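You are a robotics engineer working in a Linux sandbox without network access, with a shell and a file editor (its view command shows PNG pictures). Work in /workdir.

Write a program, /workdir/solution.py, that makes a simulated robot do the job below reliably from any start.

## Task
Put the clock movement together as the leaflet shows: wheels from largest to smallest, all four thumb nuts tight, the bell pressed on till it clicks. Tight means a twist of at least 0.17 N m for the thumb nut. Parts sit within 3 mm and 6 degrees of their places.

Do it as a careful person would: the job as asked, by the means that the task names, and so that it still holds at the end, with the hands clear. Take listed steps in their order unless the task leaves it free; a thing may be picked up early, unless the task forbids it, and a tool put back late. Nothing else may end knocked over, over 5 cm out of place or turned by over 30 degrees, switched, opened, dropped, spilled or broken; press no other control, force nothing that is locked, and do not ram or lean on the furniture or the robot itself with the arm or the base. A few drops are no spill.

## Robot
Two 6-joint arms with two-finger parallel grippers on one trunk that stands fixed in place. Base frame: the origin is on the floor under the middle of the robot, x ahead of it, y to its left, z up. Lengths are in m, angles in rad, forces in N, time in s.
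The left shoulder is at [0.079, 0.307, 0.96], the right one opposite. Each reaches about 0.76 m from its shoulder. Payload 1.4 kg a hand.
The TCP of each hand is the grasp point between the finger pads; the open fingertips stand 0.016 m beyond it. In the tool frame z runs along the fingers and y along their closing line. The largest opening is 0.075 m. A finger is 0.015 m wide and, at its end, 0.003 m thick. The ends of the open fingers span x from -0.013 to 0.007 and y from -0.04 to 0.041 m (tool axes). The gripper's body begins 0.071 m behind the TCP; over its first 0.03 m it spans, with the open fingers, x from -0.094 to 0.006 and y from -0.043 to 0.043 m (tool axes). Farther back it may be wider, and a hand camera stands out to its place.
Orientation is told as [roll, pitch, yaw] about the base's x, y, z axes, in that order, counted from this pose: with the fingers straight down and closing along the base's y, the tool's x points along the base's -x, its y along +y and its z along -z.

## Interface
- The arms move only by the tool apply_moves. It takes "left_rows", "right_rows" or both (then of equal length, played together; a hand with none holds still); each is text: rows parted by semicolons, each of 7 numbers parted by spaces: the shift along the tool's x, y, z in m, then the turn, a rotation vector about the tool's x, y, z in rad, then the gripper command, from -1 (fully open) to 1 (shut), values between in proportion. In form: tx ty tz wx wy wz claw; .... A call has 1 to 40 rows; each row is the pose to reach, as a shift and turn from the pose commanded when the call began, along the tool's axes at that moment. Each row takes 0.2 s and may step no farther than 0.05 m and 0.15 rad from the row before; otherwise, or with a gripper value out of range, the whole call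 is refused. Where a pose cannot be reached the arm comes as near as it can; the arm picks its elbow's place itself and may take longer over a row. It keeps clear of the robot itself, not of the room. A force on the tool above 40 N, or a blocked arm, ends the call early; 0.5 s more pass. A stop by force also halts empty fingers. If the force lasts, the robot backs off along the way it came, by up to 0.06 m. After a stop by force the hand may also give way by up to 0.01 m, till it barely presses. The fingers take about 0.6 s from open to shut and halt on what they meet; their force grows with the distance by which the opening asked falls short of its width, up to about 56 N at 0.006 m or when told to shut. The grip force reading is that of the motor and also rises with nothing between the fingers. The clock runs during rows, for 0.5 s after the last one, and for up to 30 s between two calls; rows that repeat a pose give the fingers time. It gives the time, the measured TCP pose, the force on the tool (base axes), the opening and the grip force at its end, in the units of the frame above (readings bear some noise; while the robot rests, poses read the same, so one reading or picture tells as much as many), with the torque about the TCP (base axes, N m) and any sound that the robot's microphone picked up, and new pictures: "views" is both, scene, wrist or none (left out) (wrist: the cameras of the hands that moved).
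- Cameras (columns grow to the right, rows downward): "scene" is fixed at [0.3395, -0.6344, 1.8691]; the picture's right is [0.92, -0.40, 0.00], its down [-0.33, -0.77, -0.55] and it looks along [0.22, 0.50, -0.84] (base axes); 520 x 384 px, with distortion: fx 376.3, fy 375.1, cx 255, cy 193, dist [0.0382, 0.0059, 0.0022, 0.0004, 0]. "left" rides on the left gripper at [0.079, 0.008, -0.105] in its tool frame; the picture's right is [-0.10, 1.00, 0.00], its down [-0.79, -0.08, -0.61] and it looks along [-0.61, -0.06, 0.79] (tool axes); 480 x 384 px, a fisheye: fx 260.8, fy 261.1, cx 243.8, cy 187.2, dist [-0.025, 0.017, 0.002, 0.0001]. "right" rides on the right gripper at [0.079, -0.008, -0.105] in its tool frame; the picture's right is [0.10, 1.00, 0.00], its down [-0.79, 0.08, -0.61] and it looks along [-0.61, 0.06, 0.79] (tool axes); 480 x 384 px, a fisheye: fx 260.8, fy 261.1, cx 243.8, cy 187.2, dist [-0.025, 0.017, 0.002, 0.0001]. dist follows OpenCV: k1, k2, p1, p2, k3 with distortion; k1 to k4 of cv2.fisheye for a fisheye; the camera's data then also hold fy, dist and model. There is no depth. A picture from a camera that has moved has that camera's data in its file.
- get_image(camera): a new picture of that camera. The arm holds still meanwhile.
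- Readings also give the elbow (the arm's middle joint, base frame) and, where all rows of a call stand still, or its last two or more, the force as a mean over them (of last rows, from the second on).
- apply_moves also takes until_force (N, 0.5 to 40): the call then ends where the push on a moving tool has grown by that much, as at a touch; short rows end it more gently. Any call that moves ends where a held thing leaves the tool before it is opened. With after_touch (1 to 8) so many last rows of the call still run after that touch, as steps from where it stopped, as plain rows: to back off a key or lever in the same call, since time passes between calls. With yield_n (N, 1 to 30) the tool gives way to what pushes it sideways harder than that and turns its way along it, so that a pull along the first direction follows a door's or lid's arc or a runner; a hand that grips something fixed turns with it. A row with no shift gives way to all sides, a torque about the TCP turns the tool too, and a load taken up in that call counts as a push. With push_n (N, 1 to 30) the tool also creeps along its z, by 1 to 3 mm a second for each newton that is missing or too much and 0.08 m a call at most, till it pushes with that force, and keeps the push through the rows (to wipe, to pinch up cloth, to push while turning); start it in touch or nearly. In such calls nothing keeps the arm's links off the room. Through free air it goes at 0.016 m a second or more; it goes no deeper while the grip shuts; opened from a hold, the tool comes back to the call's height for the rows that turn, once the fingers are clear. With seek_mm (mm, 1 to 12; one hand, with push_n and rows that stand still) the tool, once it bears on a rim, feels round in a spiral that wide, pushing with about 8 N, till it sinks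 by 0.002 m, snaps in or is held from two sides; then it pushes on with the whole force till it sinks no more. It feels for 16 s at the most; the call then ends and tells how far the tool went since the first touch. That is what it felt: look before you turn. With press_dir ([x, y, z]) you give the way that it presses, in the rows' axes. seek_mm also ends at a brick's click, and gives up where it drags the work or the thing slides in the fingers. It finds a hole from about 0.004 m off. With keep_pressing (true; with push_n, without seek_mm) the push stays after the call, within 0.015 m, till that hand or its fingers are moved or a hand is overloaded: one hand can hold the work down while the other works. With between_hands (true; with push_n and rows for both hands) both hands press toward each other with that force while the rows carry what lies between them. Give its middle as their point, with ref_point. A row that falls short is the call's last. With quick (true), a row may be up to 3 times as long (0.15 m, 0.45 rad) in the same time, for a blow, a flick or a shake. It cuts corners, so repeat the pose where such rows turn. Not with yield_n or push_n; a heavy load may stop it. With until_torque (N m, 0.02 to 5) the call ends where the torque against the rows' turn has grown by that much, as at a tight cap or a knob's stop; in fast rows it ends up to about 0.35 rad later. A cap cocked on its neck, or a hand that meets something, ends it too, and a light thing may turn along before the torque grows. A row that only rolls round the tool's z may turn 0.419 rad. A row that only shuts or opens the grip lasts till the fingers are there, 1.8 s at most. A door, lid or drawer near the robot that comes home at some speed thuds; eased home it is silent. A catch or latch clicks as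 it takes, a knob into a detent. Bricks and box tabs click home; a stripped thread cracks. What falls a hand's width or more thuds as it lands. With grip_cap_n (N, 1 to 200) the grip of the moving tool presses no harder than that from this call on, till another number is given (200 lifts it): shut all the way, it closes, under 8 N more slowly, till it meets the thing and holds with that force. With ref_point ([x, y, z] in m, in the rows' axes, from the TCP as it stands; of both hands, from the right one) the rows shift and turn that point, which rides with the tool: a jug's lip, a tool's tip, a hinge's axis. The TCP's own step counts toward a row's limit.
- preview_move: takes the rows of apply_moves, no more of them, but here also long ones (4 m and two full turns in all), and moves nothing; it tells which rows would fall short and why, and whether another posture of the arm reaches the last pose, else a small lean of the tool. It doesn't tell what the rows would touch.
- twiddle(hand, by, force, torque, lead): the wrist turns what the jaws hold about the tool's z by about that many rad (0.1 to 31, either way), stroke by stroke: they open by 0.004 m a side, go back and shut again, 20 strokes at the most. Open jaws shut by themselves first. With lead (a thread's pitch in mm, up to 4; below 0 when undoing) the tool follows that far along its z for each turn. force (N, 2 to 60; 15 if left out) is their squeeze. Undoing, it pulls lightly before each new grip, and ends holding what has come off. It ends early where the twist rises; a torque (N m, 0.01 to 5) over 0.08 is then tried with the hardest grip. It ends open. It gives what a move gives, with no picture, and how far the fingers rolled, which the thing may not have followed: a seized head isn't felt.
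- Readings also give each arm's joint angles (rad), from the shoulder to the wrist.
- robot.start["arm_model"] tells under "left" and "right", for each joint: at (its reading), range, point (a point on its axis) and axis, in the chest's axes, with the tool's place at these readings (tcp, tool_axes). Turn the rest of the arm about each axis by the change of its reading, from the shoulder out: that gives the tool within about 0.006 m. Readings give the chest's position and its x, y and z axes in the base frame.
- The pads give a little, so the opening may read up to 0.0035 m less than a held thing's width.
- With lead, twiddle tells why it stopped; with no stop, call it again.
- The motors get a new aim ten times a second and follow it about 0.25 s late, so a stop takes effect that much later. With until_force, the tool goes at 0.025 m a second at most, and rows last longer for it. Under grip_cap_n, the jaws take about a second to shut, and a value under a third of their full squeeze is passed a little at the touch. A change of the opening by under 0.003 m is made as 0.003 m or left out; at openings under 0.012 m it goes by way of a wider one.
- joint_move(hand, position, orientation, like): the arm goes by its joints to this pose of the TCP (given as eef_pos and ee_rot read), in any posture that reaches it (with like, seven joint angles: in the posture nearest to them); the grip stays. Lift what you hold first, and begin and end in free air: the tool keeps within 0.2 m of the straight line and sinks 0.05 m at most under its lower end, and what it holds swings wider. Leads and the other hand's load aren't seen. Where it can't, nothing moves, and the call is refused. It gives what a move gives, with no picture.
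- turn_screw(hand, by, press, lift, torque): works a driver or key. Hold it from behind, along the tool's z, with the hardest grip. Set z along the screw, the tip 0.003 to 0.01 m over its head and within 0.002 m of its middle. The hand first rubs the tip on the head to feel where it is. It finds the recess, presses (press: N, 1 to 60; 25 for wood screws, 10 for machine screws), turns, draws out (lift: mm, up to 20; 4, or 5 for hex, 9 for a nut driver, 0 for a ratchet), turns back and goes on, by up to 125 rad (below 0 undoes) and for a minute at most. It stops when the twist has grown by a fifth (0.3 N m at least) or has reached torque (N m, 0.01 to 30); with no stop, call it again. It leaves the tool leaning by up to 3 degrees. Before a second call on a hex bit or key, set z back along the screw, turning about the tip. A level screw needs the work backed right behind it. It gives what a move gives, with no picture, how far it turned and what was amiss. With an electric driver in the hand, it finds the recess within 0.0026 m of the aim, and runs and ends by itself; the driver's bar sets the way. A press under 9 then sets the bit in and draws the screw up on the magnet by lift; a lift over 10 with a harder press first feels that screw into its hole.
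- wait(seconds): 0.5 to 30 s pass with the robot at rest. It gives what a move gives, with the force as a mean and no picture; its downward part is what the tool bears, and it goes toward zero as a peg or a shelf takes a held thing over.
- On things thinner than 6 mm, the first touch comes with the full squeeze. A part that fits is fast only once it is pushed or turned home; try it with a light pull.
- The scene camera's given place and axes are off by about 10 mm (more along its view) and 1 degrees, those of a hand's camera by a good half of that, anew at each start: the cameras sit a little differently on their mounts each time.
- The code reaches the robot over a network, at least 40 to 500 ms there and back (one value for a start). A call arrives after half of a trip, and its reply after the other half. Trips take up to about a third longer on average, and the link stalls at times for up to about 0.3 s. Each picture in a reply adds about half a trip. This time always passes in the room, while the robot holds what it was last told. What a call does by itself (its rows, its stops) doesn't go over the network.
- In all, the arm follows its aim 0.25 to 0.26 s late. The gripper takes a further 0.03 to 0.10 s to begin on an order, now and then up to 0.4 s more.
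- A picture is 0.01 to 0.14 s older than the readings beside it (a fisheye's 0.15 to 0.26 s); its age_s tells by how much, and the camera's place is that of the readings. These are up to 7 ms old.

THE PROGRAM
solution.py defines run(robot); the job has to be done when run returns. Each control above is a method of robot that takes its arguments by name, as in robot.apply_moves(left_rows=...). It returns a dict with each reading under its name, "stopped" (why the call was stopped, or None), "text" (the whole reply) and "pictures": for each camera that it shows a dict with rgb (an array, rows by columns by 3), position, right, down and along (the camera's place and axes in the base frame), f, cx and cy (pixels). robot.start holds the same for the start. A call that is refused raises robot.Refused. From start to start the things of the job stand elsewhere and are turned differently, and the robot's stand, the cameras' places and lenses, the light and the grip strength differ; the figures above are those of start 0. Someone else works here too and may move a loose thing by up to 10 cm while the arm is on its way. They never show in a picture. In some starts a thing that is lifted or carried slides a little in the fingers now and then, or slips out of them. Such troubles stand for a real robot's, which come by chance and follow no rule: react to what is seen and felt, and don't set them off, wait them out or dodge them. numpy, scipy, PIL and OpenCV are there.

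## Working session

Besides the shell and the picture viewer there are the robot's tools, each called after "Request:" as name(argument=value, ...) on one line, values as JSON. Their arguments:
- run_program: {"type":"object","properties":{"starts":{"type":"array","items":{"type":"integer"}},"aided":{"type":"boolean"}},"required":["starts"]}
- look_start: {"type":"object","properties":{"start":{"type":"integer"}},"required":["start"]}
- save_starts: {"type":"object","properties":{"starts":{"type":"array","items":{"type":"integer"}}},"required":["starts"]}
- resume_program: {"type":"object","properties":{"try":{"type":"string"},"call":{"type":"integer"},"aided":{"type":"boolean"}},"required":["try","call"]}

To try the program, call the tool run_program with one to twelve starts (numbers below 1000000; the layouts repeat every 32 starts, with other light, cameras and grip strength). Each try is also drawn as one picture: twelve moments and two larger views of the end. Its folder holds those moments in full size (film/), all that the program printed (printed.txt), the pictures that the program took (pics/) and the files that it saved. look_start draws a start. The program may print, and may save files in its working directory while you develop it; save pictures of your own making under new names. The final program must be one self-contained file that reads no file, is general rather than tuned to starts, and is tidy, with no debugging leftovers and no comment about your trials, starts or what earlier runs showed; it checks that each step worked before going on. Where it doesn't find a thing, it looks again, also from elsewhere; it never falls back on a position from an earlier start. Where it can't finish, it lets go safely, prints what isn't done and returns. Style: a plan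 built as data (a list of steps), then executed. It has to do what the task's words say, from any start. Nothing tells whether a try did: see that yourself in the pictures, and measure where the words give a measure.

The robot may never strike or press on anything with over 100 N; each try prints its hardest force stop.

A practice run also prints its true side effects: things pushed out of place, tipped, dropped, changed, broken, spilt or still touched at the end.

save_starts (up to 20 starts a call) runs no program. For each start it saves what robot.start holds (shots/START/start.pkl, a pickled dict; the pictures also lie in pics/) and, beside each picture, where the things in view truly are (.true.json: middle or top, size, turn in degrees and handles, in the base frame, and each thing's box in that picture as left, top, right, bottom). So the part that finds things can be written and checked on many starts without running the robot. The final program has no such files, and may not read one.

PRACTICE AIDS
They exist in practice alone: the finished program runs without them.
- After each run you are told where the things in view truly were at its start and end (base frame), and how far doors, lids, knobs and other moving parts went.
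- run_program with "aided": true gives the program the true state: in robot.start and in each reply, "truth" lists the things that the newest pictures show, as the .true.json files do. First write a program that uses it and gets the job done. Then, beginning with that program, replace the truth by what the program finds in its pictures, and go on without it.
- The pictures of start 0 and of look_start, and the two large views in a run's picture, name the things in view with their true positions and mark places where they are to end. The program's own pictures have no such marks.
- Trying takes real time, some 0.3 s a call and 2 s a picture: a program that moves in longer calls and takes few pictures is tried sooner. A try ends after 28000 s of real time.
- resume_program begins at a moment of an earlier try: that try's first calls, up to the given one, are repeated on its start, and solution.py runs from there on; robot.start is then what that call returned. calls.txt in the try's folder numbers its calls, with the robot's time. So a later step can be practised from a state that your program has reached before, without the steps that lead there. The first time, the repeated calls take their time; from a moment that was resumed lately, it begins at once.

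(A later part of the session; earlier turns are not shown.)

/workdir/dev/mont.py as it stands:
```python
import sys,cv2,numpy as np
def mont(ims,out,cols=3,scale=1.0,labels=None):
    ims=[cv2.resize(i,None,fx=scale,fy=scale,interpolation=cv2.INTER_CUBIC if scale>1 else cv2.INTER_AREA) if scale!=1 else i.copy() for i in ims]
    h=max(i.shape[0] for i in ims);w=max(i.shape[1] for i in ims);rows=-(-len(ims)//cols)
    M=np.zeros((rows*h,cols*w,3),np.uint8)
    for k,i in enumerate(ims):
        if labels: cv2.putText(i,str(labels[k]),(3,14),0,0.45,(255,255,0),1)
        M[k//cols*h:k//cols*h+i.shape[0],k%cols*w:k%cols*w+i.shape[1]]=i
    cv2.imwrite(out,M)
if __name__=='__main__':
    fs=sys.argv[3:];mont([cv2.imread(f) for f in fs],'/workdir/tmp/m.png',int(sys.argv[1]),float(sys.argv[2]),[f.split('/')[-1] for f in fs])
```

```bash
cd /workdir; cat src/75_slide.py src/78_assemble.py
```

```text
# ---------------------------------------------------------------- sliding the back plate within reach

STRIDE = 0.014
STUD_PINCH, STUD_OPENING = 0.046, 0.022
GYRATION = 0.055
BASE = oblong(84, 62, 0, ANY)[0].points[::2] * MM


def laid_out(states, points):
    """Where these points of the back plate lie for each state (x, y, yaw), as complex numbers."""
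    return (states[:, 0] + 1j * states[:, 1])[:, None] + np.exp(1j * states[:, 2:]) * (np.asarray(points)[:, :2] @ [1, 1j])


def trailed(states, spot, pull):
    """The states after a pull at a spot, about which the plate is free to swing."""
    lever = spot - (states[:, 0] + 1j * states[:, 1])
    turn = (lever.conj() * pull).imag / (GYRATION ** 2 + abs(lever) ** 2)
    middle = spot + pull - lever * np.exp(1j * turn)
    return np.c_[middle.real, middle.imag, states[:, 2] + turn]


def reach_cost(distance):
    """About what the tilt costs that a hand needs at this distance from its shoulder."""
    return tilt_cost(np.interp(distance, (0.49, 0.545, 0.585, 0.62, 0.65, 0.9), (8, 20, 30, 40, 50, 150)) * DEG)


class Slider(Righter):
    def plate_state(self):
        return np.array([[*self.plate.place[:2], yaw_of(self.plate.pose)]])

    def strain(self, states, fittings):
        """How hard the work would be with the back plate in each of these states."""
        seats, total = laid_out(states, [fitting.seat[:3, 3] for fitting in fittings]), 0
        for fitting, seat in zip(fittings, seats.T):
            turned, ways = fitting.thing.shape is NUT, []
            cramped = reach_cost(0.72 - 2 * (self.chest.place[0] - seat.real))
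            for arm in self.arms:
                there = np.maximum(cramped, reach_cost(abs(seat - complex(*SHOULDER[arm.side][:2])) + 0.02 * turned))
                ways.append(there * (1 + turned) + (reach_cost(arm.distance_to(fitting.thing.place)) - there).clip(0, 1.5 * RELAY_COST))
            total = total + np.minimum(*ways)
            if fitting.thing.shape in (NUT, BELL):
                gap = abs(laid_out(states, BASE) - complex(*fitting.thing.place[:2])).min(1)
                total = total + 400 * (0.036 - gap).clip(0)
        return total

    def plan_slide(self, fittings, price):
        """A beam search over short pulls at the studs, behind which the plate trails. The price is that of starting at each stud.
        Gives the first pulls, as long as they are at one stud: that stud and the spots to which it goes."""
        corner = np.array([self.chest.place[0] - 0.5, -0.7, 0])
        grid = np.dstack([*np.meshgrid(np.arange(200), np.arange(460), indexing='ij'), np.zeros((200, 460))]) * 0.003 + corner
        room, studs = self.free_room(grid, [self.plate], 0.01), np.array(STUDS) * MM

        def gaps(states):
            cells = (laid_out(states, BASE) - complex(*corner[:2])) / 0.003
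            return room[cells.real.round().astype(int).clip(0, 199), cells.imag.round().astype(int).clip(0, 459)].min(1)

        states = self.plate_state()
        best, margin = (self.strain(states, fittings)[0], ()), min(0.002, gaps(states)[0] - 0.003)
        costs, paths = np.zeros(1), [()]
        for _ in range(22):
            parent, stud, veer = (part.ravel() for part in np.meshgrid(range(len(states)), range(4), np.linspace(-1.2, 1.2, 7)))
            spot = laid_out(states, studs)[parent, stud]
            lever = spot - laid_out(states, [(0, 0)])[parent, 0]
            pull = STRIDE * lever / abs(lever) * np.exp(1j * veer)
            last = np.array([path[-1][0] if path else -1 for path in paths])[parent]
            states = trailed(states[parent], spot, pull)
            gap = gaps(states)
            costs = costs[parent] + 0.12 + 150 * (0.009 - gap).clip(0) + np.where(last < 0, np.array(price)[stud], 2.0 * (last != stud))
            within = np.min([abs(spot + pull - complex(*place[:2])) for place in SHOULDER.values()], 0) < 0.615
            totals = np.where(within & (gap >= margin), costs + self.strain(states, fittings), math.inf)
            order = np.argsort(totals)[:np.isfinite(totals).sum()]
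            cells = np.c_[states / [0.008, 0.008, 0.12], stud][order].round()
            keep = order[np.sort(np.unique(cells, axis=0, return_index=True)[1])][:600]
            if not len(keep):
                break
            paths = [paths[parent[k]] + ((stud[k], spot[k] + pull[k]),) for k in keep]
            states, costs = states[keep], costs[keep]
            best = min(best, (totals[keep[0]], paths[0]), key=lambda option: option[0])
        self.debug = best  #DEV
        leg = list(takewhile(lambda pull: pull[0] == best[1][0][0], best[1]))
        return (leg[0][0], [np.array([spot.real, spot.imag, BENCH + STUD_PINCH]) for _, spot in leg]) if leg else (None, [])

    def stud_spot(self, stud):
        return np.array([*np.array(STUDS[stud]) * MM, STUD_PINCH])

    def can_pull(self, arm, tool):
        return arm.room(tool) > 0.05 and self.clearance(arm, tool, STUD_OPENING, [self.plate]) > 0.002

    def stud_stance(self, stud, spots=()):
        """How to pinch a stud low down, so that the plate doesn't tip, and so that it can be pulled to the most of these spots."""
        spot, found = carried(self.plate.pose, self.stud_spot(stud)), []
        for arm in self.arms:
            for tilt in TILTS[3:]:
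                for heading in arm.heading_to(spot) + TURNS[5:-5]:
                    tool = pinching(spot, heading, tilt)
                    if min(arm.room(tool), arm.room(shifted(tool, UP * 0.045))) > 0.07:
                        gap = self.clearance(arm, tool, STUD_OPENING) / MM
                        if gap > 3:
                            reached = sum(1 for _ in takewhile(lambda to: self.can_pull(arm, pinching(to, heading, tilt)), spots))
                            cost = (tilt_cost(tilt) + max(0, 7 - gap) + 1.5 * abs(heading - arm.heading_to(spot))
                                    + 30 * (1 / (1 + reached) - 1 / (1 + len(spots))))
                            found.append(Stance(cost, arm, tilt, heading))
        return cheapest(found)

    def pull(self, stance, stud, spots):
        """Pulls the pinched stud from spot to spot, the aim leading by as much as the arm trails. Tells whether it got through."""
        arm = stance.arm
        for spot in spots:
            start = arm.pinch
            for part in 0.5, 1:
                tool = pinching(start + (spot - start) * [part, part, 1], stance.take, stance.tilt)
                if not self.can_pull(arm, tool):
                    return False
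                arm.move(arm.through([tool], 0.004) + [arm.aim_at(tool)], part == 1)
                arm.sag = arm.sag + 0.6 * (arm.aim - arm.joints - arm.sag)
            was = complex(*carried(self.plate.pose, self.stud_spot(stud))[:2])
            x, y, yaw = trailed(self.plate_state(), was, complex(*(arm.pinch - start)[:2]))[0]
            self.plate.put(None, upright(x, y, BENCH, yaw), spread(2, 0.3, 0.1, 2))
            self.watch(arm, self.plate, 6)
        return True

    def slide_plate(self, fittings):
        """Pulls the back plate by its studs to where the hands work best, if that is worth the while."""
        useless = []
        for price in 6, 2, 2, 2, 3, 3, 4, 5, 6:
            prices = [math.inf if stud in useless else price + 0.2 * self.stud_stance(stud).cost for stud in range(4)]
            stud, spots = self.plan_slide(fittings, prices)
            if not spots:
                return
            stance, start = self.stud_stance(stud, spots[:8]), carried(self.plate.pose, self.stud_spot(stud))
            arm = stance.arm
            self.study(arm)
            arm.set_opening(STUD_OPENING)
            self.straddle(arm, self.plate, self.stud_spot(stud), stance.take, stance.tilt, (0.05, 0.025))
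            arm.shut()
            if not 0.002 < arm.opening < 0.009:
                raise Trouble('the fingers missed the stud')
            for _ in range(12):
                chosen, spots = self.plan_slide(fittings, [2.5 * (other != stud) for other in range(4)])
                if chosen != stud or not self.pull(stance, stud, spots[:3]):
                    break
            arm.sag = np.zeros(6)
            self.withdraw(arm, STUD_OPENING)
            self.watch(arm, self.plate, 4)
            self.left.studied = self.right.studied = False
            useless = useless + [stud] if np.linalg.norm(carried(self.plate.pose, self.stud_spot(stud)) - start) < STRIDE / 2 else []


# ---------------------------------------------------------------- the steps of the job

PITCH = 1.0 * MM
MOST_TURNS = 9
TIGHT = 0.27
HARDEST_PRESS = 34


def longest_run(flags):
    """The first and the last index of the longest run of true flags."""
    runs = [[k for k, _ in run] for flag, run in groupby(enumerate(flags), lambda pair: pair[1]) if flag]
    run = max(runs, key=len, default=[0])
    return run[0], run[-1]


class Assembler(Slider):
    def far_ones_first(self, *groups):
        """Gives the first fittings of each group the far studs, to which parts on the near ones would bar the way, and the far parts."""
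        def far(place):
            return -min(arm.distance_to(place) for arm in self.arms)

        for group in groups:
            things = sorted((fitting.thing for fitting in group), key=lambda thing: far(thing.place))
            seats = sorted((fitting.seat for fitting in group), key=lambda seat: -(self.plate.pose @ seat)[0, 3])
            for fitting, thing, seat in zip(group, things, seats):
                fitting.thing, fitting.seat = thing, seat

    def seated(self, fitting):
        off = self.off_seat(fitting)
        return fitting.thing.fast or fitting.thing.bearer is self.plate and np.linalg.norm(off[:2]) < 5 * MM and off[2] < 4.5 * MM

    def mount(self, fitting):
        """Puts a thing over its pin and lets it down on its seat."""
        thing = fitting.thing
        if self.seated(fitting):
            return
        self.stand_up(thing)
        thing.pins[self.plate] = fitting.seat
        arm, heading = self.fetch(fitting)
        arm.sounds.clear()
        self.put_over(arm, fitting, heading)
        self.lower(arm, fitting, heading)
        self.hand_over(arm, fitting.seat)
        self.withdraw(arm, thing.width + WIDER_TO_LEAVE)
        if not self.look(arm, thing, thing.doubt(1, 5, 1, 1)).saw(thing) and thing.shape is NUT:
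            self.watch(arm, thing, 2)
        if not self.seated(fitting):
            raise Trouble(f'the {thing.name} does not sit on its seat')

    def close_movement(self, fitting):
        """Mounts the front plate. From then on the plates and all between them are looked for as one thing."""
        self.mount(fitting)
        self.plate.shape = MOVEMENT
        self.things[:] = [thing for thing in self.things if thing not in (self.front, *self.wheels, *self.pillars)]

    def turning_stance(self, nut):
        """The tilt and the headings between which a hand can turn the nut, clockwise from take to give."""
        found = []
        for arm in self.arms:
            headings = arm.heading_to(nut.place) + TURNS[2:-2]
            for tilt in TILTS:
                first, last = longest_run([self.awkwardness(arm, nut, nut.place, heading, tilt, WIDER_TO_LEAVE, 0.02) < math.inf
                                           for heading in headings])
                if last > first + 1:
                    found.append(Stance(tilt_cost(tilt) + 60 / (last - first), arm, tilt, headings[last], headings[first]))
        if not found:
            raise Trouble('no hand can turn the thumb nut')
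        return cheapest(found)

    @staticmethod
    def round_nut(stance, nut, heading, up=0.0):
        return pinching(nut.place + UP * (nut.pinch + up), heading, stance.tilt)

    def arc(self, stance, nut, first, last, up=0.0):
        headings = np.linspace(first, last, int(abs(last - first) / 0.11) + 2)[1:]
        return stance.arm.through([self.round_nut(stance, nut, heading, up) for heading in headings])

    def take_nut(self, stance, nut, heading=None):
        """Grips the nut for a stroke: from above, or swinging back with open fingers from this heading."""
        arm = stance.arm
        if heading is None:
            arm.set_opening(nut.width + 0.014)
            self.straddle(arm, nut, UP * nut.pinch, stance.take, stance.tilt, (0.018,))
        else:
            arm.set_opening(nut.width + 0.012)
            back = [arm.aim] * 4 + self.arc(stance, nut, heading, stance.take, 0.002)[:-1] + [arm.aim_at(self.round_nut(stance, nut, stance.take))]
            self.centre(arm, nut, UP * nut.pinch, stance.take, stance.tilt, back)
        arm.shut()
        if abs(arm.opening + 0.0025 - nut.width) > 0.003:
            raise Trouble('the fingers did not close on the thumb nut as they should')

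    def follow_nut(self, nut, angle):
        """Lowers the nut in the mind by what a turn should have done."""
        fall = min(angle / (2 * math.pi) * PITCH, max(0, nut.local.value[2, 3] - FRONT_TOP * MM))
        nut.local.value, nut.screwed = shifted(nut.local.value, -UP * fall), nut.screwed + angle
        self.belief.loosen(nut.local, nut.doubt(0.05, 0.2, 0.01, 0))
        self.belief.loosen(self.plate.local, spread(0.2, 0, 0, 0.1))

    def leave_nut(self, arm, nut):
        arm.open(nut.width + 0.012)
        arm.lift(0.035)
        arm.sync()

    def run_down(self, stance, nut, most, idle):
        """Turns in quick strokes till the twist rises; notes the twist of the idle ones, and gives the angle turned."""
        arm, turned, heading = stance.arm, 0, None
        while turned < most:
            self.take_nut(stance, nut, heading)
            start = arm.heading
            free = arm.send(self.arc(stance, nut, stance.take, stance.give), until_torque=0.15)
            turned += wrapped(start - arm.heading)
            self.follow_nut(nut, wrapped(start - arm.heading))
            if not free:
                break
            idle.append(arm.twist)
            heading = stance.give
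        self.leave_nut(arm, nut)
        return turned

    def tighten(self, stance, nut, idle):
        """Turns in small steps. The nut is tight when a fresh grip comes up to the twist again with next to no turn."""
        arm, heading, firm = stance.arm, None, False
        for _ in range(6):
            self.take_nut(stance, nut, heading)
            start, twists = arm.heading, [0]
            for heading in np.arange(stance.take, stance.give, -0.05)[1:]:
                if not arm.send(arm.through([self.round_nut(stance, nut, heading)]) * 2):
                    break
                twists.append(arm.twist - idle)
                if min(twists[-2:]) > TIGHT - 0.04 and twists[-1] > TIGHT or np.median(twists[-9:]) < 0.04 < start - arm.heading - 0.5:
                    break
            turned = wrapped(start - arm.heading)
            self.follow_nut(nut, turned)
            was_firm, firm = firm, max(twists[-2:]) > TIGHT - 0.04
            if was_firm and firm and turned < 0.35:
                self.leave_nut(arm, nut)
                return True
            if np.median(twists[-9:]) < 0.04 and not firm:
                break
            if not arm.synced:
                self.leave_nut(arm, nut)
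                heading = None
        self.leave_nut(arm, nut)
        return False

    def screw_down(self, fitting):
        nut = fitting.thing
        self.mount(fitting)
        stance, left, idle = self.turning_stance(nut), MOST_TURNS * 2 * math.pi, []
        self.study(stance.arm)
        while left > 0:
            left -= self.run_down(stance, nut, left, idle) + 1
            if self.tighten(stance, nut, float(np.clip(np.median(idle), 0, 0.2)) if idle else 0.08):
                self.watch(stance.arm, nut, 2)
                if nut.screwed < 8 * math.pi and nut.local.value[2, 3] > (FRONT_TOP + 2.5) * MM:
                    raise Trouble('the thumb nut jams above the front plate')
                return
        raise Trouble('the thumb nut does not get tight')

    def press_home(self, fitting):
        """Presses the bell down by its knob, harder and harder, till it clicks."""
        def clicked():
            return any(word in sound for arm in self.arms for sound in arm.sounds for word in ('snap', 'click'))

        bell = fitting.thing
        self.mount(fitting)
        if clicked():
            return
        stance = cheapest(self.stance(arm, bell, bell.pose, bell.pose, 0.01) for arm in self.arms)
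        if stance.arm is None:
            raise Trouble('no hand can press the bell')
        arm = stance.arm
        arm.set_opening(bell.width + WIDER_TO_TAKE)
        self.straddle(arm, bell, UP * bell.pinch, stance.take, stance.tilt, (0.02,))
        arm.shut()
        rest = arm.joints + arm.sag
        for force in range(4, HARDEST_PRESS + 1, 2):
            aims = arm.sweep(arm.aim, rest + arm.bias(-UP * force), 0.01)
            if not arm.send(aims + aims[-1:]) or clicked():
                break
        self.withdraw(arm, bell.width + WIDER_TO_TAKE)
        if not clicked():
            raise Trouble('the bell has not clicked')

    def recover(self):
        """After trouble: frees the hands, takes them up, and looks for what was dropped or missed."""
        for arm in self.arms:
            if arm.held and arm.opening < arm.held.width / 2:
                self.missed.append(arm.held)
                arm.held.lose()
                arm.held = None
            if not arm.parked:
                arm.aim, arm.sag = (arm.aim, np.zeros(6)) if arm.synced else (arm.joints, np.zeros(6))
                arm.send(arm.sweep(arm.aim, arm.joints, 0.01))
                if not arm.held:
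                    arm.set_opening(max(arm.opening + 0.006 * (arm.claw > 0.9), 0.02))
                    arm.send([arm.aim] * 3)
                arm.send(arm.line(arm.raised(arm.pose, TRAVEL), 0.01))
                arm.sync()
        while self.missed:
            self.look_for(self.missed[-1])
            self.missed.pop()

    def stand_clear(self):
        for arm in self.arms:
            if arm.held:
                self.put_away(arm)
            if not arm.parked:
                self.park(arm)
```

```bash
cd /workdir/dev; cat mk.sh build.sh; cat s55.py; cat s54.py; cat x10.py; ls ../runs | tail -30
```

```text
#!/bin/bash
cd /workdir/dev; ./build.sh; cat core.py xdev.py "$@" > ../solution.py; cd ../tmp; python -m py_compile ../solution.py
#!/bin/bash
cd /workdir/src; cat [0-9]*.py > ../dev/core.py
from s53 import *
CASES=[('022_start1',3,36,2),('022_start14',9,235,2),('022_start18',9,157,3),('022_start21',9,159,3),('022_start27',9,203,3),('022_start9',5,89,3),('022_start9',7,132,2),('022_start21',3,36,2)]
def prep2(run,k,a,w):
    r=R(run);st=[s for j,s in r.states if j==k][0];job=setup(r,st);th=job.wheels[w];th.found=False;th.dropped=True
    ns=[n for n in range(a,a+8) if r.log[n][0]=='apply_moves' and r.log[n][2].get('pictures')][:3]
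    L=looks_of(r,job,ns[0],ns[-1]);job.compare([o for o in job.things if o is not job.chest],L);return r,job,th,L,ns
def truefit(r,job,th,L,ns,U):
    T=[t for n in ns for t in r.truth(n)];t=[x for x in T if x['name']==th.name]
    if not t: return None
    t=t[0];ref=min((o for o in job.things if o.known and o.shape.small),key=lambda o:np.linalg.norm(o.place-t['centre']))
    off=ref.place-min((np.array(x['centre']) for x in T if 'centre' in x),key=lambda c:np.linalg.norm(c-ref.place-UP*.02))
    tu=TURNED[th.standing];th.shape=Fallen(tu,min(tu.rests,key=lambda v:abs(v-t['tilt']))*DEG);best=[];mid=(th.shape.points.min(0)+th.shape.points.max(0))/2*[1,1,0]
    for yaw in range(0,360,20):
        th.put(None,upright(t['centre'][0]+off[0],t['centre'][1]+off[1],BENCH,yaw*DEG)@pose(-mid),spread(5,1,3,9));best.append((job.evidence(th,U,3,True),yaw,th.pose))
    th.put(None,max(best,key=lambda b:b[0])[2],spread(5,1,3,9));return t
if __name__=='__main__':
  ims=[]
  for c in CASES:
    r,job,th,L,ns=prep2(*c);U=[l.unexplained() for l in L];odd=job.oddities(th,U,10);t=truefit(r,job,th,L,ns,U)
    if t is None: print(c,'not in view');continue
    s=''
    for lk in U:
        with lk:
            lk.see(th);f=lk.fits.get(th) or lk.try_fit(th);s+=' %.2f/%.2f'%(f.score,f.shown);im=draw(lk.picture,[f],3,(70,60)).copy();ims.append(im)
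    print(c,t['centre'],t['tilt'],th.place/MM,s,'odd rank',[k for k,o in enumerate(odd) if np.linalg.norm(o[:2]-th.place[:2])<.03],'chest',job.chest.place[:2]/MM)
  mont(ims,'../tmp/m.png',6)
from s53 import *
def go2(run,k,a,b,pick):
    r,job,th,L=prep(run,k,a,b,pick);t0=time.time();th.put(None,upright(*th.place[:2],BENCH),spread(1,1,1,1));th.lose()
    ev=Finder.evidence;E=[]
    def e2(s,t,looks,most=3,trial=False):
        v=ev(s,t,looks,most,trial)
        if t is th and not trial: E.append((v,t.place/MM,getattr(t.shape,'tilt',None),yaw_of(t.pose)))
        return v
    Finder.evidence=e2;ok=job.locate(th,L);Finder.evidence=ev
    print(run,len(L),ok,th.name,th.place/MM,'tilt',getattr(th.shape,'tilt',0)/DEG,'yaw',yaw_of(th.pose)/DEG,'t%.0f'%(time.time()-t0))
    seen=[]
    for v,p,t,y in sorted(E,key=lambda e:-e[0]):
        if len(seen)<4 and all(np.linalg.norm(p-q)>8 or t!=u for q,u in seen): seen.append((p,t));print('   %.2f'%v,p,None if t is None else round(t/DEG),round(y/DEG))
if __name__=='__main__':
    C={'14':('021_start14',3,36,38,lambda j:j.pillars[0]),'22':('021_start22',3,36,38,lambda j:j.pillars[0]),'1':('021_start1',5,118,123,lambda j:j.pillars[0])}
    for a in sys.argv[1:]: go2(*C[a])
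def tip_over(self, thing):
    """Takes a fallen part, turns it toward upright by as much as the hand can lean, and sets it down."""
    plans, free = [], self.free_poses(thing, thing.standing)
    for arm in self.arms:
        takes = list(self.ways_to_take(arm, thing))
        for more, give, end, stop in self.ways_to_give(arm, thing, free) if takes else ():
            for cost, take, start in takes:
                axis = spin((0, start - end, 0)) @ spin(-UP * take) @ (thing.pose @ thing.shape.lie)[:3, 2]
                
                left = math.atan2(np.hypot(*axis[:2]), axis[2])
                plans.append((Stance(cost + more - left / DEG, arm, start, take, give), end, axis, left, stop))
    if not plans:
        raise Trouble(f'no hand can take the fallen {thing.name}')
    stance, end, axis, left, stop = min(plans, key=lambda plan: plan[0].cost)
    self.pick(thing, stance)
    spot, yaw = carried(thing.local.value, UP * thing.shape.spot), math.atan2(axis[1], axis[0])
    thing.shape = Fallen(TURNED[thing.standing], left)
    axes = hand_pose((0, 0, 0), -yaw, end)[:3, :3].T
    thing.put(stance.arm, pose(spot, axes) @ pose(-UP * thing.shape.spot), thing.doubt(0.5, 0.5, 2, 0.5))
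    self.set_down(stance.arm, upright(*stop, stance.give + yaw), stance.give)


_wt=Righter.ways_to_take
def wt(self,arm,thing):
    if thing.shape.tilt==0:
        return [(c+.5*tilt_cost(abs(l)),h,l) for h in arm.heading_to(thing.place)+ACROSS for l in LEANS for c in [self.awkwardness(arm,thing,thing.place,h,l,WIDER_TO_TAKE,.036)] if c<math.inf]
    return _wt(self,arm,thing)
Righter.ways_to_take=wt
def tip(job,th,times):
    for k in range(times):
        if not th.known: job.look_for(th)
        if not th.fallen:
            th.shape=Fallen(TURNED[th.standing],0.0)
        elif th.shape.tilt>2: break
        say('  TIP',N(),es(th),tw(th));tip_over(job,th);say('  tipped',N(),es(th),tw(th));th.lose()
def drop(job,th,height,lean):
    s=cheapest(job.stance(a,th,th.pose,th.pose,0) for a in job.arms);job.pick(th,s);arm=s.arm
    stop=min(job.free_poses(th),key=lambda o:max(.42,arm.distance_to(o[0][:3,3]))-2*min(o[1],.08))[0]
    tool=pinching(stop[:3,3]+UP*(height+th.pinch),arm.heading_to(stop[:3,3])+1.2,lean*DEG)
    arm.move(job.route(arm,tool));arm.set_opening(.075);arm.send([arm.aim]*4);th.lose();arm.held=None;arm.lift(.07);arm.sync();say('  DROPPED',N())
def right(job,th):
    job.stand_up(th);say('  STOOD',N(),th.name,es(th),tw(th))
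def make_plan(job):
    G['job']=job;G['all']=list(job.things);full=_mp(job);k=int(abs(job.robot.start['left_eef_pos'][0]*1e4)+abs(job.robot.start['right_eef_pos'][1]*1e4))
    say('VARIANT',k%4)
    W=job.wheels
    A=[(drop,W[1+k%3],.03,-35),(drop,job.pillars[0],.02,-30),(tip,job.bell,2),(drop,W[0] if k%2 else W[1+(k+1)%3],.04,-40)]
    plan=[full[0],full[1]]
    for a in (A[k%4:]+A[:k%4])[:4]: plan+=[Step('upset '+a[1].name,a[0],(job,*a[1:])),Step('right '+a[1].name,right,(job,a[1]))]
    plan+=[full[-1]];G['plan']=plan
    return [s for s in plan if s is not full[1]]
ATTEMPTS=3
018_start34
018_start35
018_start42
018_start51
018_start52
019_start65
019_start84
019_start87
020_start101
020_start104
020_start105
020_start106
020_start114
020_start116
020_start119
020_start123
020_start124
020_start125
020_start96
020_start99
021_start1
021_start14
021_start22
021_start9
022_start1
022_start14
022_start18
022_start21
022_start27
022_start9
```

```bash
cd /workdir/dev; cat xdev.py; cat s33.py; cat rl.py
```

```text
import pickle,time,traceback
np.set_printoptions(precision=1,suppress=True,linewidth=220)
LOGF=open('log.txt','w');G={}
def say(*a): print(*a,file=LOGF,flush=True)
NM={'back plate':'clock back plate','front plate':'clock front plate','bell':'copper bell','pillar':'blued pillar','board':'green baize board'}
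class Log:
    def __init__(s,robot):
        s.r=robot;s.start=robot.start;s.Refused=robot.Refused;s.log=[('start',{},s.slim(robot.start))];s.T=robot.start.get('truth',[]);s.looks=[];s.states=[];s.t=0;s.P=None
    def slim(s,o):
        o=dict(o);o.pop('text',None)
        if o.get('pictures'): o['pictures']={k:{a:b for a,b in v.items() if a!='rgb'} for k,v in o['pictures'].items()}
        return o
    def __getattr__(s,n):
        f=getattr(s.r,n)
        def g(**k):
            out=f(**k);s.log.append((n,k,s.slim(out)));s.t=out.get('time',s.t)
            if out.get('pictures'): s.T=out.get('truth',[])
            for t in s.T:
                if t['name']=='clock back plate': s.P=t
            if out.get('stopped') or out.get('heard'): say('  !!',len(s.log)-1,n,out.get('stopped'),out.get('heard'))
            return out
        return g
    def save(s): pickle.dump(s.log,open('log.pkl','wb'));pickle.dump((s.looks,s.states),open('looks.pkl','wb'))
def N(): return len(G['r'].log)-1
def true(th):
    L=[t for t in G['r'].T if t['name']==NM.get(th.name,th.name) and 'centre' in t]
    return min(L,key=lambda t:np.linalg.norm(th.place+UP*.01-t['centre'])) if L else None
def tr(th):
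    t=true(th);P=G['r'].P
    if not t or not P or 'foot_top_z' not in t: return ''
    rel=spin(-UP*P['yaw']*DEG)@(np.array([*t['centre'][:2],t['foot_top_z'][0]])-[*P['centre'][:2],BENCH])/MM
    return 'true %s tilt %s yaw %s est %s'%(rel.round(),t['tilt'],t['yaw'],carried(inverse(G['job'].plate.pose),th.place)/MM)
def short(t): return (t.name[0]+t.name.split()[-1][0]+t.name[6:7]).strip()
def hook(cls,name,before=None,after=None):
    raw=cls.__dict__[name];f=raw.__func__ if isinstance(raw,staticmethod) else raw
    def g(*a,**k):
        if before: before(*a,**k)
        out=f(*a,**k)
        if after: after(out,*a,**k)
        return out
    setattr(cls,name,staticmethod(g) if isinstance(raw,staticmethod) else g)
def S(s): return '%s t%.0f take%.0f give%.0f c%.1f'%(s.arm.side,s.tilt/DEG,s.take/DEG,s.give/DEG,s.cost)
def looked(lk,job,arm,*a,**k):
    say('    look',N(),arm.side[0],' '.join('%s:%.0f%s'%(short(t),f.score*100,'' if f.good else '-') for t,f in lk.fits.items()),'play',step_between(np.eye(4),arm.play.value)[:3]/MM,tr(arm.held) if arm.held else '')
    G['r'].looks.append(dict(n=N(),side=arm.side,mount=arm.mount.value,opening=arm.opening,camera=arm.camera,tool=arm.pose,held=job.things.index(arm.held) if arm.held else None,offsets=arm.offsets.value,closed=job.plate.shape is MOVEMENT,
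        things=[(t.name,t.pose,t.known,(lk.fits[t].score,lk.fits[t].pose) if t in lk.fits else None) for t in job.things],tilts=[getattr(t.shape,'tilt',None) for t in job.things]))
hook(Handler,'look',after=looked)
hook(Handler,'pick',lambda j,th,s:say('  PICK',N(),th.name,S(s),th.place/MM),lambda o,j,th,s:say('  picked',N(),'open %.1f'%(s.arm.opening/MM),'pinch',carried(th.local.value,UP*th.pinch)/MM,tr(th)))
hook(Handler,'centre',after=lambda o,j,arm,th,spot,*a:say('   centre',N(),(arm.pinch-carried(th.pose,spot))/MM))
hook(Handler,'take_aim',after=lambda o,j,arm,goal,h:say('   aim',N(),j.miss(arm,arm.joints,goal())/MM))
hook(Handler,'sink',after=lambda o,j,arm,level,depth:say('   SINK',N(),'%.1f'%((arm.held.place[2]-level)/MM),'F',arm.force))
hook(Handler,'put_over',after=lambda o,j,arm,f,h:say('  over',N(),j.off_seat(f)/MM,'seat',f.seat[:3,3]/MM,tr(f.thing)))
hook(Handler,'lower',after=lambda o,j,arm,f,h:say('  lowered',N(),j.off_seat(f)/MM,'F',arm.force,'open %.1f'%(arm.opening/MM),tr(f.thing)))
hook(Handler,'set_down',lambda j,arm,g,h:say('  SETDOWN',N(),g[:3,3]/MM))
hook(Assembler,'mount',after=lambda o,j,f:say('  MOUNTED',N(),j.off_seat(f)/MM,tr(f.thing)))
hook(Assembler,'run_down',lambda j,s,*a:say('  RUN',N(),S(s)),lambda o,j,s,nut,most,idle:say('  ran',N(),'%.2f turns'%(o/6.283),'idle',(np.array(idle)*100).round(),tr(nut)))
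hook(Assembler,'follow_nut',lambda j,nut,a:say('   stroke',N(),'%.0f'%(a/DEG),'twists',(np.array(G.pop('tw',[]))*100).round(),'open',[round(x.opening/MM,1) for x in j.arms if not x.parked],tr(nut)))
hook(Assembler,'tighten',after=lambda o,j,s,nut,idle:say('  TIGHT' if o else '  loose',N(),'idle %.2f'%idle,tr(nut),G['r'].P and (G['r'].P['centre'],G['r'].P['yaw'])))
hook(Slider,'plan_slide',after=lambda o,j,f,p:say('  slideplan',N(),np.array(p),'%.0f'%j.debug[0],''.join(str(x[0]) for x in j.debug[1]),j.plate_state()[0]/[MM,MM,DEG],G['r'].P and (G['r'].P['centre'],G['r'].P['yaw'])))
hook(Slider,'pull',after=lambda o,j,s,stud,spots:say('  pulled',N(),o,S(s),(s.arm.pinch-spots[-1])/MM,'F',s.arm.force,G['r'].P and G['r'].P['tilt']))
def tw(th):
    t=true(th);return 'true %s tilt %s'%(np.array(t['centre'])/MM,t['tilt']) if t else ''
def es(th): return 'est %s tilt %.0f yaw %.0f'%(th.place/MM,getattr(th.shape,'tilt',0)/DEG,yaw_of(th.pose)/DEG)
hook(Bench,'look_for',lambda j,th:say('  LOOKFOR',N(),th.name),lambda o,j,th:say('  FOUND',N(),es(th),tw(th)))
hook(Finder,'find_fallen',after=lambda o,j,th,looks:say('  fallen?',N(),len(looks),o,es(th)))
hook(Righter,'roll_over',lambda j,th:say('  ROLL',N(),es(th),tw(th)),lambda o,j,th:say('  rolled',N(),es(th),tw(th)))
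hook(Finder,'take_stock',after=lambda o,j,looks:say('  stock',N(),' '.join('%s%s'%(short(t),(t.place[:2]/MM).round().astype(int) if t.known else '?') for t in j.things if t.bearer is None)))
_tw=Arm.twist.fget
def _twist(a): v=_tw(a);G.setdefault('tw',[]).append(v);return v
Arm.twist=property(_twist)
_bias=Arm.bias
def _b(a,f): say('   press',N(),'%.0f'%-f[2],a.force,a.pinch/MM);return _bias(a,f)
Arm.bias=_b
def print(*a,**k):
    if k: return __import__('builtins').print(*a,**k)
    say('PRINT',N(),*a);__import__('builtins').print(*a)
ARM=('claw','parked','synced','aim','sag','sag_gain','studied','joints','opening')
def snapshot(job,plan):
    allt=G['all'];ix=lambda b:None if b is None else b.side if isinstance(b,Arm) else allt.index(b)
    return dict(n=N(),belief=job.belief.state(),things=[(ix(t.bearer),t.found) for t in allt],screwed=[t.screwed for t in allt],closed=job.plate.shape is MOVEMENT,arms=[{k:getattr(a,k) for k in ARM} for a in job.arms],fit=[(allt.index(f.thing),f.seat) for f in plan[1].details[0]])
def restore(job,plan,st):
    allt=G['all'];job.belief.restore(st['belief'])
    for t,(b,f) in zip(allt,st['things']): t.bearer=None if b is None else getattr(job,b) if isinstance(b,str) else allt[b];t.found=f
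    for a,d in zip(job.arms,st['arms']): a.__dict__.update(d)
    for t,v in zip(allt,st.get('screwed',[])): t.screwed=v
    for f,(k,seat) in zip(plan[1].details[0],st['fit']): f.thing=allt[k];f.seat=seat
    if st['closed']: job.plate.shape=MOVEMENT;job.things[:]=[t for t in job.things if t not in (job.front,*job.wheels,*job.pillars)]
RESUME=None;SKIP=lambda step:False
_mp,_att,_run=make_plan,attempt,run
def make_plan(job):
    G['job']=job;G['all']=list(job.things);G['plan']=plan=_mp(job)
    if RESUME: restore(job,plan,RESUME[1]);return [s for s in plan[RESUME[0]:] if not SKIP(s)]
    return [s for s in plan if not SKIP(s)]
def attempt(job,step,*a):
    k=[id(s) for s in G['plan']].index(id(step));say('STEP',k,N(),'t%.0f'%G['r'].t,'real%.0f'%(time.time()-G['t0']),step.words);G['r'].states.append((k,snapshot(job,G['plan'])));out=_att(job,step,*a);G['r'].save();return out
def run(robot):
    G['r']=r=Log(robot);G['t0']=time.time()
    if RESUME:
        for h in SHOULDER:
            if h not in r.start.get('pictures',{}): r.start.setdefault('pictures',{})[h]=r.get_image(camera=h)['pictures'][h]
    try: _run(r)
    except Exception: say('CRASH',traceback.format_exc());raise
    finally: r.save();say('END',N(),'t%.0f'%r.t,'real%.0f'%(time.time()-G['t0']))
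from rp import *
def state(run,k,which=0):
    r=R(run);st=[s for j,s in r.states if j==k][which];job=setup(r,st);allt=None
    return r,st,job
def setup2(run,k):
    r=R(run);st=[s for j,s in r.states if j==k][0];job=Assembler(Fake(r));allt=list(job.things);plan=make_plan(job);job.belief.restore(st['belief'])
    for t,(b,f) in zip(allt,st['things']): t.bearer=None if b is None else getattr(job,b) if isinstance(b,str) else allt[b];t.found=f
    for a,d in zip(job.arms,st['arms']): a.__dict__.update(d)
    for f,(j,seat) in zip(plan[1].details[0],st['fit']): f.thing=allt[j];f.seat=seat
    if st['closed']: job.plate.shape=core.MOVEMENT;job.things[:]=[t for t in job.things if t not in (job.front,*job.wheels,*job.pillars)]
    return r,job,plan
def why(job,arm,th,place,wider,rise):
    for tilt in np.arange(8,57,6)*DEG:
        s=''
        for turn in np.arange(-40,41,20)*DEG:
            tool=pinching(place+UP*th.pinch,arm.heading_to(place)+turn,tilt);rm=min(arm.room(tool),arm.room(shifted(tool,UP*rise)))
            pts=job.arm_points(arm,tool,th.width+wider);G={'bench':pts[:,2].min()-BENCH+.003}
            for t in job.things:
                if t.known and t is not th:
                    near=pts[pts[:,2]<BENCH+.13] if t is not job.chest else pts
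                    G[t.name]=min(G.get(t.name,9),t.shape.distance(carried(inverse(t.pose),near)).min()-.006*(t is job.chest))
            m=min(G,key=G.get);s+='  %5.2f %3.0f%-6s'%(rm,G[m]/MM,m[:6])
        if ' 0.' in s or '-0.0' in s: print('   t%2.0f'%(tilt/DEG),s)
if __name__=='__main__':
  for run,k in (('020_start124',12),('020_start106',12),('020_start105',15)):
    r,job,plan=setup2(run,k);f=plan[k].details[0];th=f.thing;goal=job.plate.pose@f.seat
    print(run,th.place/MM,'goal',goal[:3,3]/MM,'chest',job.chest.place/MM,'offs',job.right.offsets.value/DEG,'d %.0f'%(job.right.distance_to(th.place)/MM))
    why(job,job.right,th,th.place,.02,.036)
    for a in job.arms: print('  goal',a.side,'%.0f'%(a.distance_to(goal[:3,3])/MM),[int(t/DEG+.5) for t in TILTS if job.giving(a,th,goal,f.top,t)[0]<math.inf])
    print('  free',len(job.free_poses(th)),job.relay(th,goal,f.top,f.care)[0])
"""helpers to replay looks of a full run"""
import pickle,json,cv2,numpy as np
from core import *
from viz import draw
from mont import mont
np.set_printoptions(precision=1,suppress=True,linewidth=200)
NM={'back plate':'clock back plate','front plate':'clock front plate','bell':'copper bell','pillar':'blued pillar','board':'green baize board'}
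SH={'chest':CHEST,'board':TRAY,'plate rest':REST,'back plate':BACK_PLATE,'front plate':FRONT_PLATE,'spring barrel':WHEELS[0],'large wheel':WHEELS[1],'middle wheel':WHEELS[2],'small wheel':WHEELS[3],'pillar':PILLAR,'thumb nut':NUT,'bell':BELL}
class R:
    def __init__(s,name):
        s.d='/workdir/runs/'+name;s.log=pickle.load(open(s.d+'/log.pkl','rb'));L,s.states=pickle.load(open(s.d+'/looks.pkl','rb'));s.looks={l['n']:l for l in L}
        import os;fs=sorted((f for f in os.listdir(s.d+'/pics') if f.endswith('.png') and 'scene' not in f and not f.startswith('000')),key=lambda f:(int(f.split('_')[0]),f))
        want=[(i,side) for i,c in enumerate(s.log) if i for side in sorted(c[2].get('pictures') or []) if side!='scene'];s.files=dict(zip(want,fs));assert all(k[1] in v for k,v in s.files.items()),'order'
    def truth(s,n): return s.log[n][2].get('truth',[])
    def data(s,n,side):
        d=dict(s.log[n][2]['pictures'][side]);d['rgb']=cv2.imread(f'{s.d}/pics/{s.files[n,side]}')[...,::-1];return d
    def pic(s,n):
        l=s.looks[n];P=Picture(s.data(n,l['side']));tc=inverse(l['mount'])
        for side in (1,-1):
            for part in FINGER_PARTS: P.cover(carried(tc,(part*MM+[0,l['opening']/2,0])*[1,side,1]))
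        P.blind[295:]=1;return P
    def shape(s,n,k):
        l=s.looks[n];nm=l['things'][k][0];return MOVEMENT if nm=='back plate' and l['closed'] else SH[nm]
    def screens(s,n,k):
        l=s.looks[n];C=l['camera'];p=l['things'][k][1][:3,3];far=np.linalg.norm(p-C[:3,3])
        return [(s.shape(n,j),inverse(C)@t[1]) for j,t in enumerate(l['things']) if j!=k and t[2] and np.linalg.norm(t[1][:3,3]-C[:3,3])<far+.1 and np.linalg.norm(t[1][:3,3]-p)<.25]
    def fit(s,n,k,sig=(1,1,1,1),P=None,shape=None):
        l=s.looks[n];P=P or s.pic(n);sh=shape or s.shape(n,k);sg=spread(*sig[:3],.01 if sh.round else sig[3])
        return P.fit(sh,inverse(l['camera'])@l['things'][k][1],np.diag(sg**2),s.screens(n,k))
```

```bash
cd /workdir/runs; for d in 018_* 019_* 020_*; do echo "$d: $(grep -c STEP $d/log.txt) steps; $(grep -E 'left the|slipp|thud' $d/log.txt | cut -c1-110 | tr '\n' '|')  $(grep PRINT $d/log.txt | tail -1 | cut -c1-80)"; done; cat ../dev/s53.py; cat ../dev/rp.py; cat ../dev/s51.py
```

```text
018_start32: 0 steps;   
018_start34: 0 steps;   
018_start35: 0 steps;   
018_start42: 0 steps;   
018_start51: 0 steps;   
018_start52: 0 steps;   
019_start65: 18 steps;   PRINT 1001 The clock movement is put together.
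019_start84: 18 steps;   PRINT 1292 The clock movement is put together.
019_start87: 8 steps;   PRINT 204 Not done: put the small wheel on its pin; put pillar 1 on its stud; pu
020_start101: 14 steps;   PRINT 763 Not done: screw thumb nut 1 tight; screw thumb nut 2 tight; screw thum
020_start104: 18 steps;   PRINT 1037 The clock movement is put together.
020_start105: 17 steps;   PRINT 934 Not done: screw thumb nut 4 tight; press the bell on
020_start106: 14 steps;   PRINT 511 Not done: screw thumb nut 1 tight; screw thumb nut 2 tight; screw thum
020_start114: 18 steps;   !! 1067 apply_moves stopped in row 4 (right hand): the held thing left the tool; the commanded pose is now t|PRINT 1067 Trouble with "press the bell on": the right arm was stopped (stopped in row 4 (right hand): the hel|  PRINT 1317 Not done: press the bell on
020_start116: 11 steps;   !! 259 apply_moves stopped in row 5 (left hand): the held thing left the tool; the commanded pose is now the|PRINT 259 Trouble with "put pillar 3 on its stud": the left arm was stopped (stopped in row 5 (left hand): the|  PRINT 508 Not done: put pillar 3 on its stud; put pillar 4 on its stud; put the 
020_start119: 18 steps;   PRINT 1624 The clock movement is put together.
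020_start123: 9 steps;   PRINT 251 Not done: put pillar 1 on its stud; put pillar 2 on its stud; put pill
020_start124: 14 steps;   PRINT 439 Not done: screw thumb nut 1 tight; screw thumb nut 2 tight; screw thum
020_start125: 14 steps;   !! 483 apply_moves stopped in row 8 (right hand): the held thing left the tool; the commanded pose is now th|PRINT 483 Trouble with "screw thumb nut 1 tight": the right arm was stopped (stopped in row 8 (right hand): th|  !! 530 apply_moves stopped in row 7 (left hand): the held thing left the tool; the commanded pose is now the|PRINT 530 Trouble with "screw thumb nut 1 tight": the left arm was stopped (stopped in row 7 (left hand): the |  PRINT 744 Not done: screw thumb nut 1 tight; screw thumb nut 2 tight; screw thum
020_start96: 18 steps;   !! 30 apply_moves stopped in row 5 (left hand): the held thing left the tool; the commanded pose is now the |PRINT 30 Trouble with "put the spring barrel on its pin": the left arm was stopped (stopped in row 5 (left han|  PRINT 977 The clock movement is put together.
020_start99: 18 steps;   PRINT 1115 The clock movement is put together.
from s51 import *
def prep(run,k,a,b,pick):
    r=R(run);st=[s for j,s in r.states if j==k][0];job=setup(r,st);th=pick(job);th.found=False;th.dropped=True
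    L=looks_of(r,job,a,b);job.compare([o for o in job.things if o is not job.chest],L);return r,job,th,L
if __name__=='__main__':
  ims=[]
  for run in '021_start14','021_start22':
    r,job,th,L=prep(run,3,36,38,lambda j:j.pillars[0]);t=min((t for t in r.truth(37) if 'pillar' in t['name']),key=lambda t:t['centre'][2]);print(t['centre'],t['yaw'],th.place)
    U=[l.unexplained() for l in L];print([ (s[:2]/MM).round() for s in job.oddities(th,U,10)])
    off=job.pillars[1].place-min((np.array(x['centre']) for x in r.truth(37)),key=lambda c:np.linalg.norm(c-job.pillars[1].place-UP*.02))
    th.shape=Fallen(TURNED[PILLAR],90*DEG);best=[]
    for yaw in range(0,180,30):
        th.put(None,upright(t['centre'][0]+off[0],t['centre'][1]+off[1],BENCH,yaw*DEG),spread(5,1,3,9));best.append((job.evidence(th,U,1,True),yaw))
    print(np.round(best,2),th.place/MM);th.put(None,upright(*th.place,max(best)[1]*DEG),spread(5,1,3,9))
    for lk in U:
        with lk: lk.see(th);f=lk.fits[th];print(f.score,f.shown);ims.append(draw(lk.picture,[f],6,(70,60)))
  mont(ims,'../tmp/m.png',3)
"""replay the looks of a step through the present filter; compare held thing with the truth"""
from rl import *
import core,sys
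class Fake:
    Refused=Exception
    def __init__(s,r):
        s.start=dict(r.log[0][2]);s.start['pictures']={k:dict(v) for k,v in s.start['pictures'].items()}
def setup(r,st):
    job=Assembler(Fake(r));allt=list(job.things);job.belief.restore(st['belief'])
    for t,(b,f) in zip(allt,st['things']): t.bearer=None if b is None else getattr(job,b) if isinstance(b,str) else allt[b];t.found=f
    for a,d in zip(job.arms,st['arms']): a.__dict__.update(d)
    if st['closed']: job.plate.shape=core.MOVEMENT;job.things[:]=[t for t in job.things if t not in (job.front,*job.wheels,*job.pillars)]
    return job
def feed(r,job,n):
    l=r.looks[n];arm=getattr(job,l['side']);m=n
    while 'time' not in r.log[m][2] or l['side']+'_eef_pos' not in r.log[m][2]: m-=1
    o=dict(r.log[m][2]);o['pictures']={l['side']:r.data(n,l['side'])};arm.read(o);return arm
def rel(r,n,job,th):
    T=r.truth(n);P=[t for t in T if t['name']=='clock back plate'];L=[t for t in T if t['name']==NM.get(th.name,th.name)]
    if not P or not L: return None
    t=min(L,key=lambda t:np.linalg.norm(th.place+UP*.01-t['centre']));P=P[0]
    h={'thumb nut':.007,'pillar':.021,'bell':.014}.get(th.name,.02);mid=carried(th.pose,UP*h)
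    PP=job.plate.pose;true=spin(-UP*P['yaw']*DEG)@(np.array(t['centre'])-[*P['centre'][:2],BENCH])
    return mid-carried(PP,true),t['tilt']
def episodes(r,steps):
    ends=[s['n'] for k,s in r.states[1:]]+[10**6]
    for (k,st),end in zip(r.states,ends):
        if k in steps: yield k,st,[n for n in r.looks if st['n']<n<=end]
def replay(r,k,st,ns,most=4):
    job=setup(r,st);out=[];held=0
    first=[n for n in ns if r.looks[n]['held'] is not None][0];th=job.things[r.looks[first]['held']]
    for n in ns:
        arm=feed(r,job,n)
        if r.looks[n]['held'] is None:
            if held: break
            job.look(arm,th,th.doubt(3,.2,.1,1.5))
        else:
            if not held: job.take_over(arm,th);arm.held=th
            held+=1
            lk=job.look(arm,anew=True) if held<3 else job.look(arm,job.plate,job.plate.doubt(3,.2,.1,1.5))
            e=rel(r,n,job,th)
            if held>3 and e is not None and lk.saw(job.plate):
                u=unit(th.place-arm.camera[:3,3]);v=unit(np.cross(UP,u));out.append([e[0]@u/MM,e[0]@v/MM,e[0]@np.cross(u,v)/MM,e[1]-math.acos(min(1,th.pose[2,2]))/DEG,lk.fits[th].score*100,math.acos(-u[2])/DEG])
                if len(out)>=most: break
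    return np.mean(out,0) if out else None
def report(names,steps=(12,13,14,15)):
    A=[]
    for nm in names:
        r=R(nm)
        for k,st,ns in episodes(r,steps):
            e=replay(r,k,st,ns)
            if e is not None: A.append(e)
    A=np.array(A);print('range',A[:,0],'rms',np.sqrt((A[:,:3]**2).mean(0)));return A
if __name__=='__main__':
    print(report(sys.argv[1:]))
"""find fallen parts in saved pictures"""
import sys,time
from s33 import *
def looks_of(r,job,a,b):
    L=[]
    for i in range(a,b+1):
        n,k,o=r.log[i]
        if n=='apply_moves' and o.get('pictures'):
            side=list(o['pictures'])[0];o=dict(o);o['pictures']={side:r.data(i,side)};A=getattr(job,side);A.read(o);L.append(Look(A,job.things))
    return L
def go(run,k,a,b,name=None):
    r,job,plan=setup2(run,k);th=plan[k].details[0].thing
    th.pins[job.plate]=plan[k].details[0].seat
    th.lose();L=looks_of(r,job,a,b);t0=time.time()
    ev=Finder.evidence;E=[]
    def e2(s,t,looks,most=3,trial=False):
        v=ev(s,t,looks,most,trial)
        if t is th and not trial: E.append((v,t.place/MM,getattr(t.shape,'tilt',None),yaw_of(t.pose)))
        return v
    Finder.evidence=e2
    ok=job.locate(th,L);Finder.evidence=ev
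    print(run,len(L),ok,th.name,th.place/MM,'tilt',getattr(th.shape,'tilt',0)/DEG,'yaw',yaw_of(th.pose)/DEG,'t%.0f'%(time.time()-t0))
    for v,p,t,y in sorted(E,key=lambda e:-e[0])[:8]: print('   %.2f'%v,p,None if t is None else round(t/DEG),round(y/DEG))
    for i in range(a,b+1):
        for t in r.truth(i):
            if t['name']==NM.get(th.name,th.name) and np.linalg.norm(np.array(t['centre'][:2])-th.place[:2])<.1: print('  true',i,t['centre'],t['tilt'],t['yaw'])
    ims=[]
    for lk in L:
        with lk:
            if lk.shown(th)>.2:
                f=lk.try_fit(th);ims.append(draw(lk.picture,[f],4,(100,80)))
    if ims: mont(ims[:6],'../tmp/f_%s.png'%(name or run),3)
    return r,job,th,L
if __name__=='__main__':
    C={'125':('020_start125',12,488,490),'125b':('020_start125',12,535,537,'125b'),'114':('020_start114',16,1072,1074),'116':('020_start116',9,264,266)}
    for a in sys.argv[1:]: go(*C[a])
```

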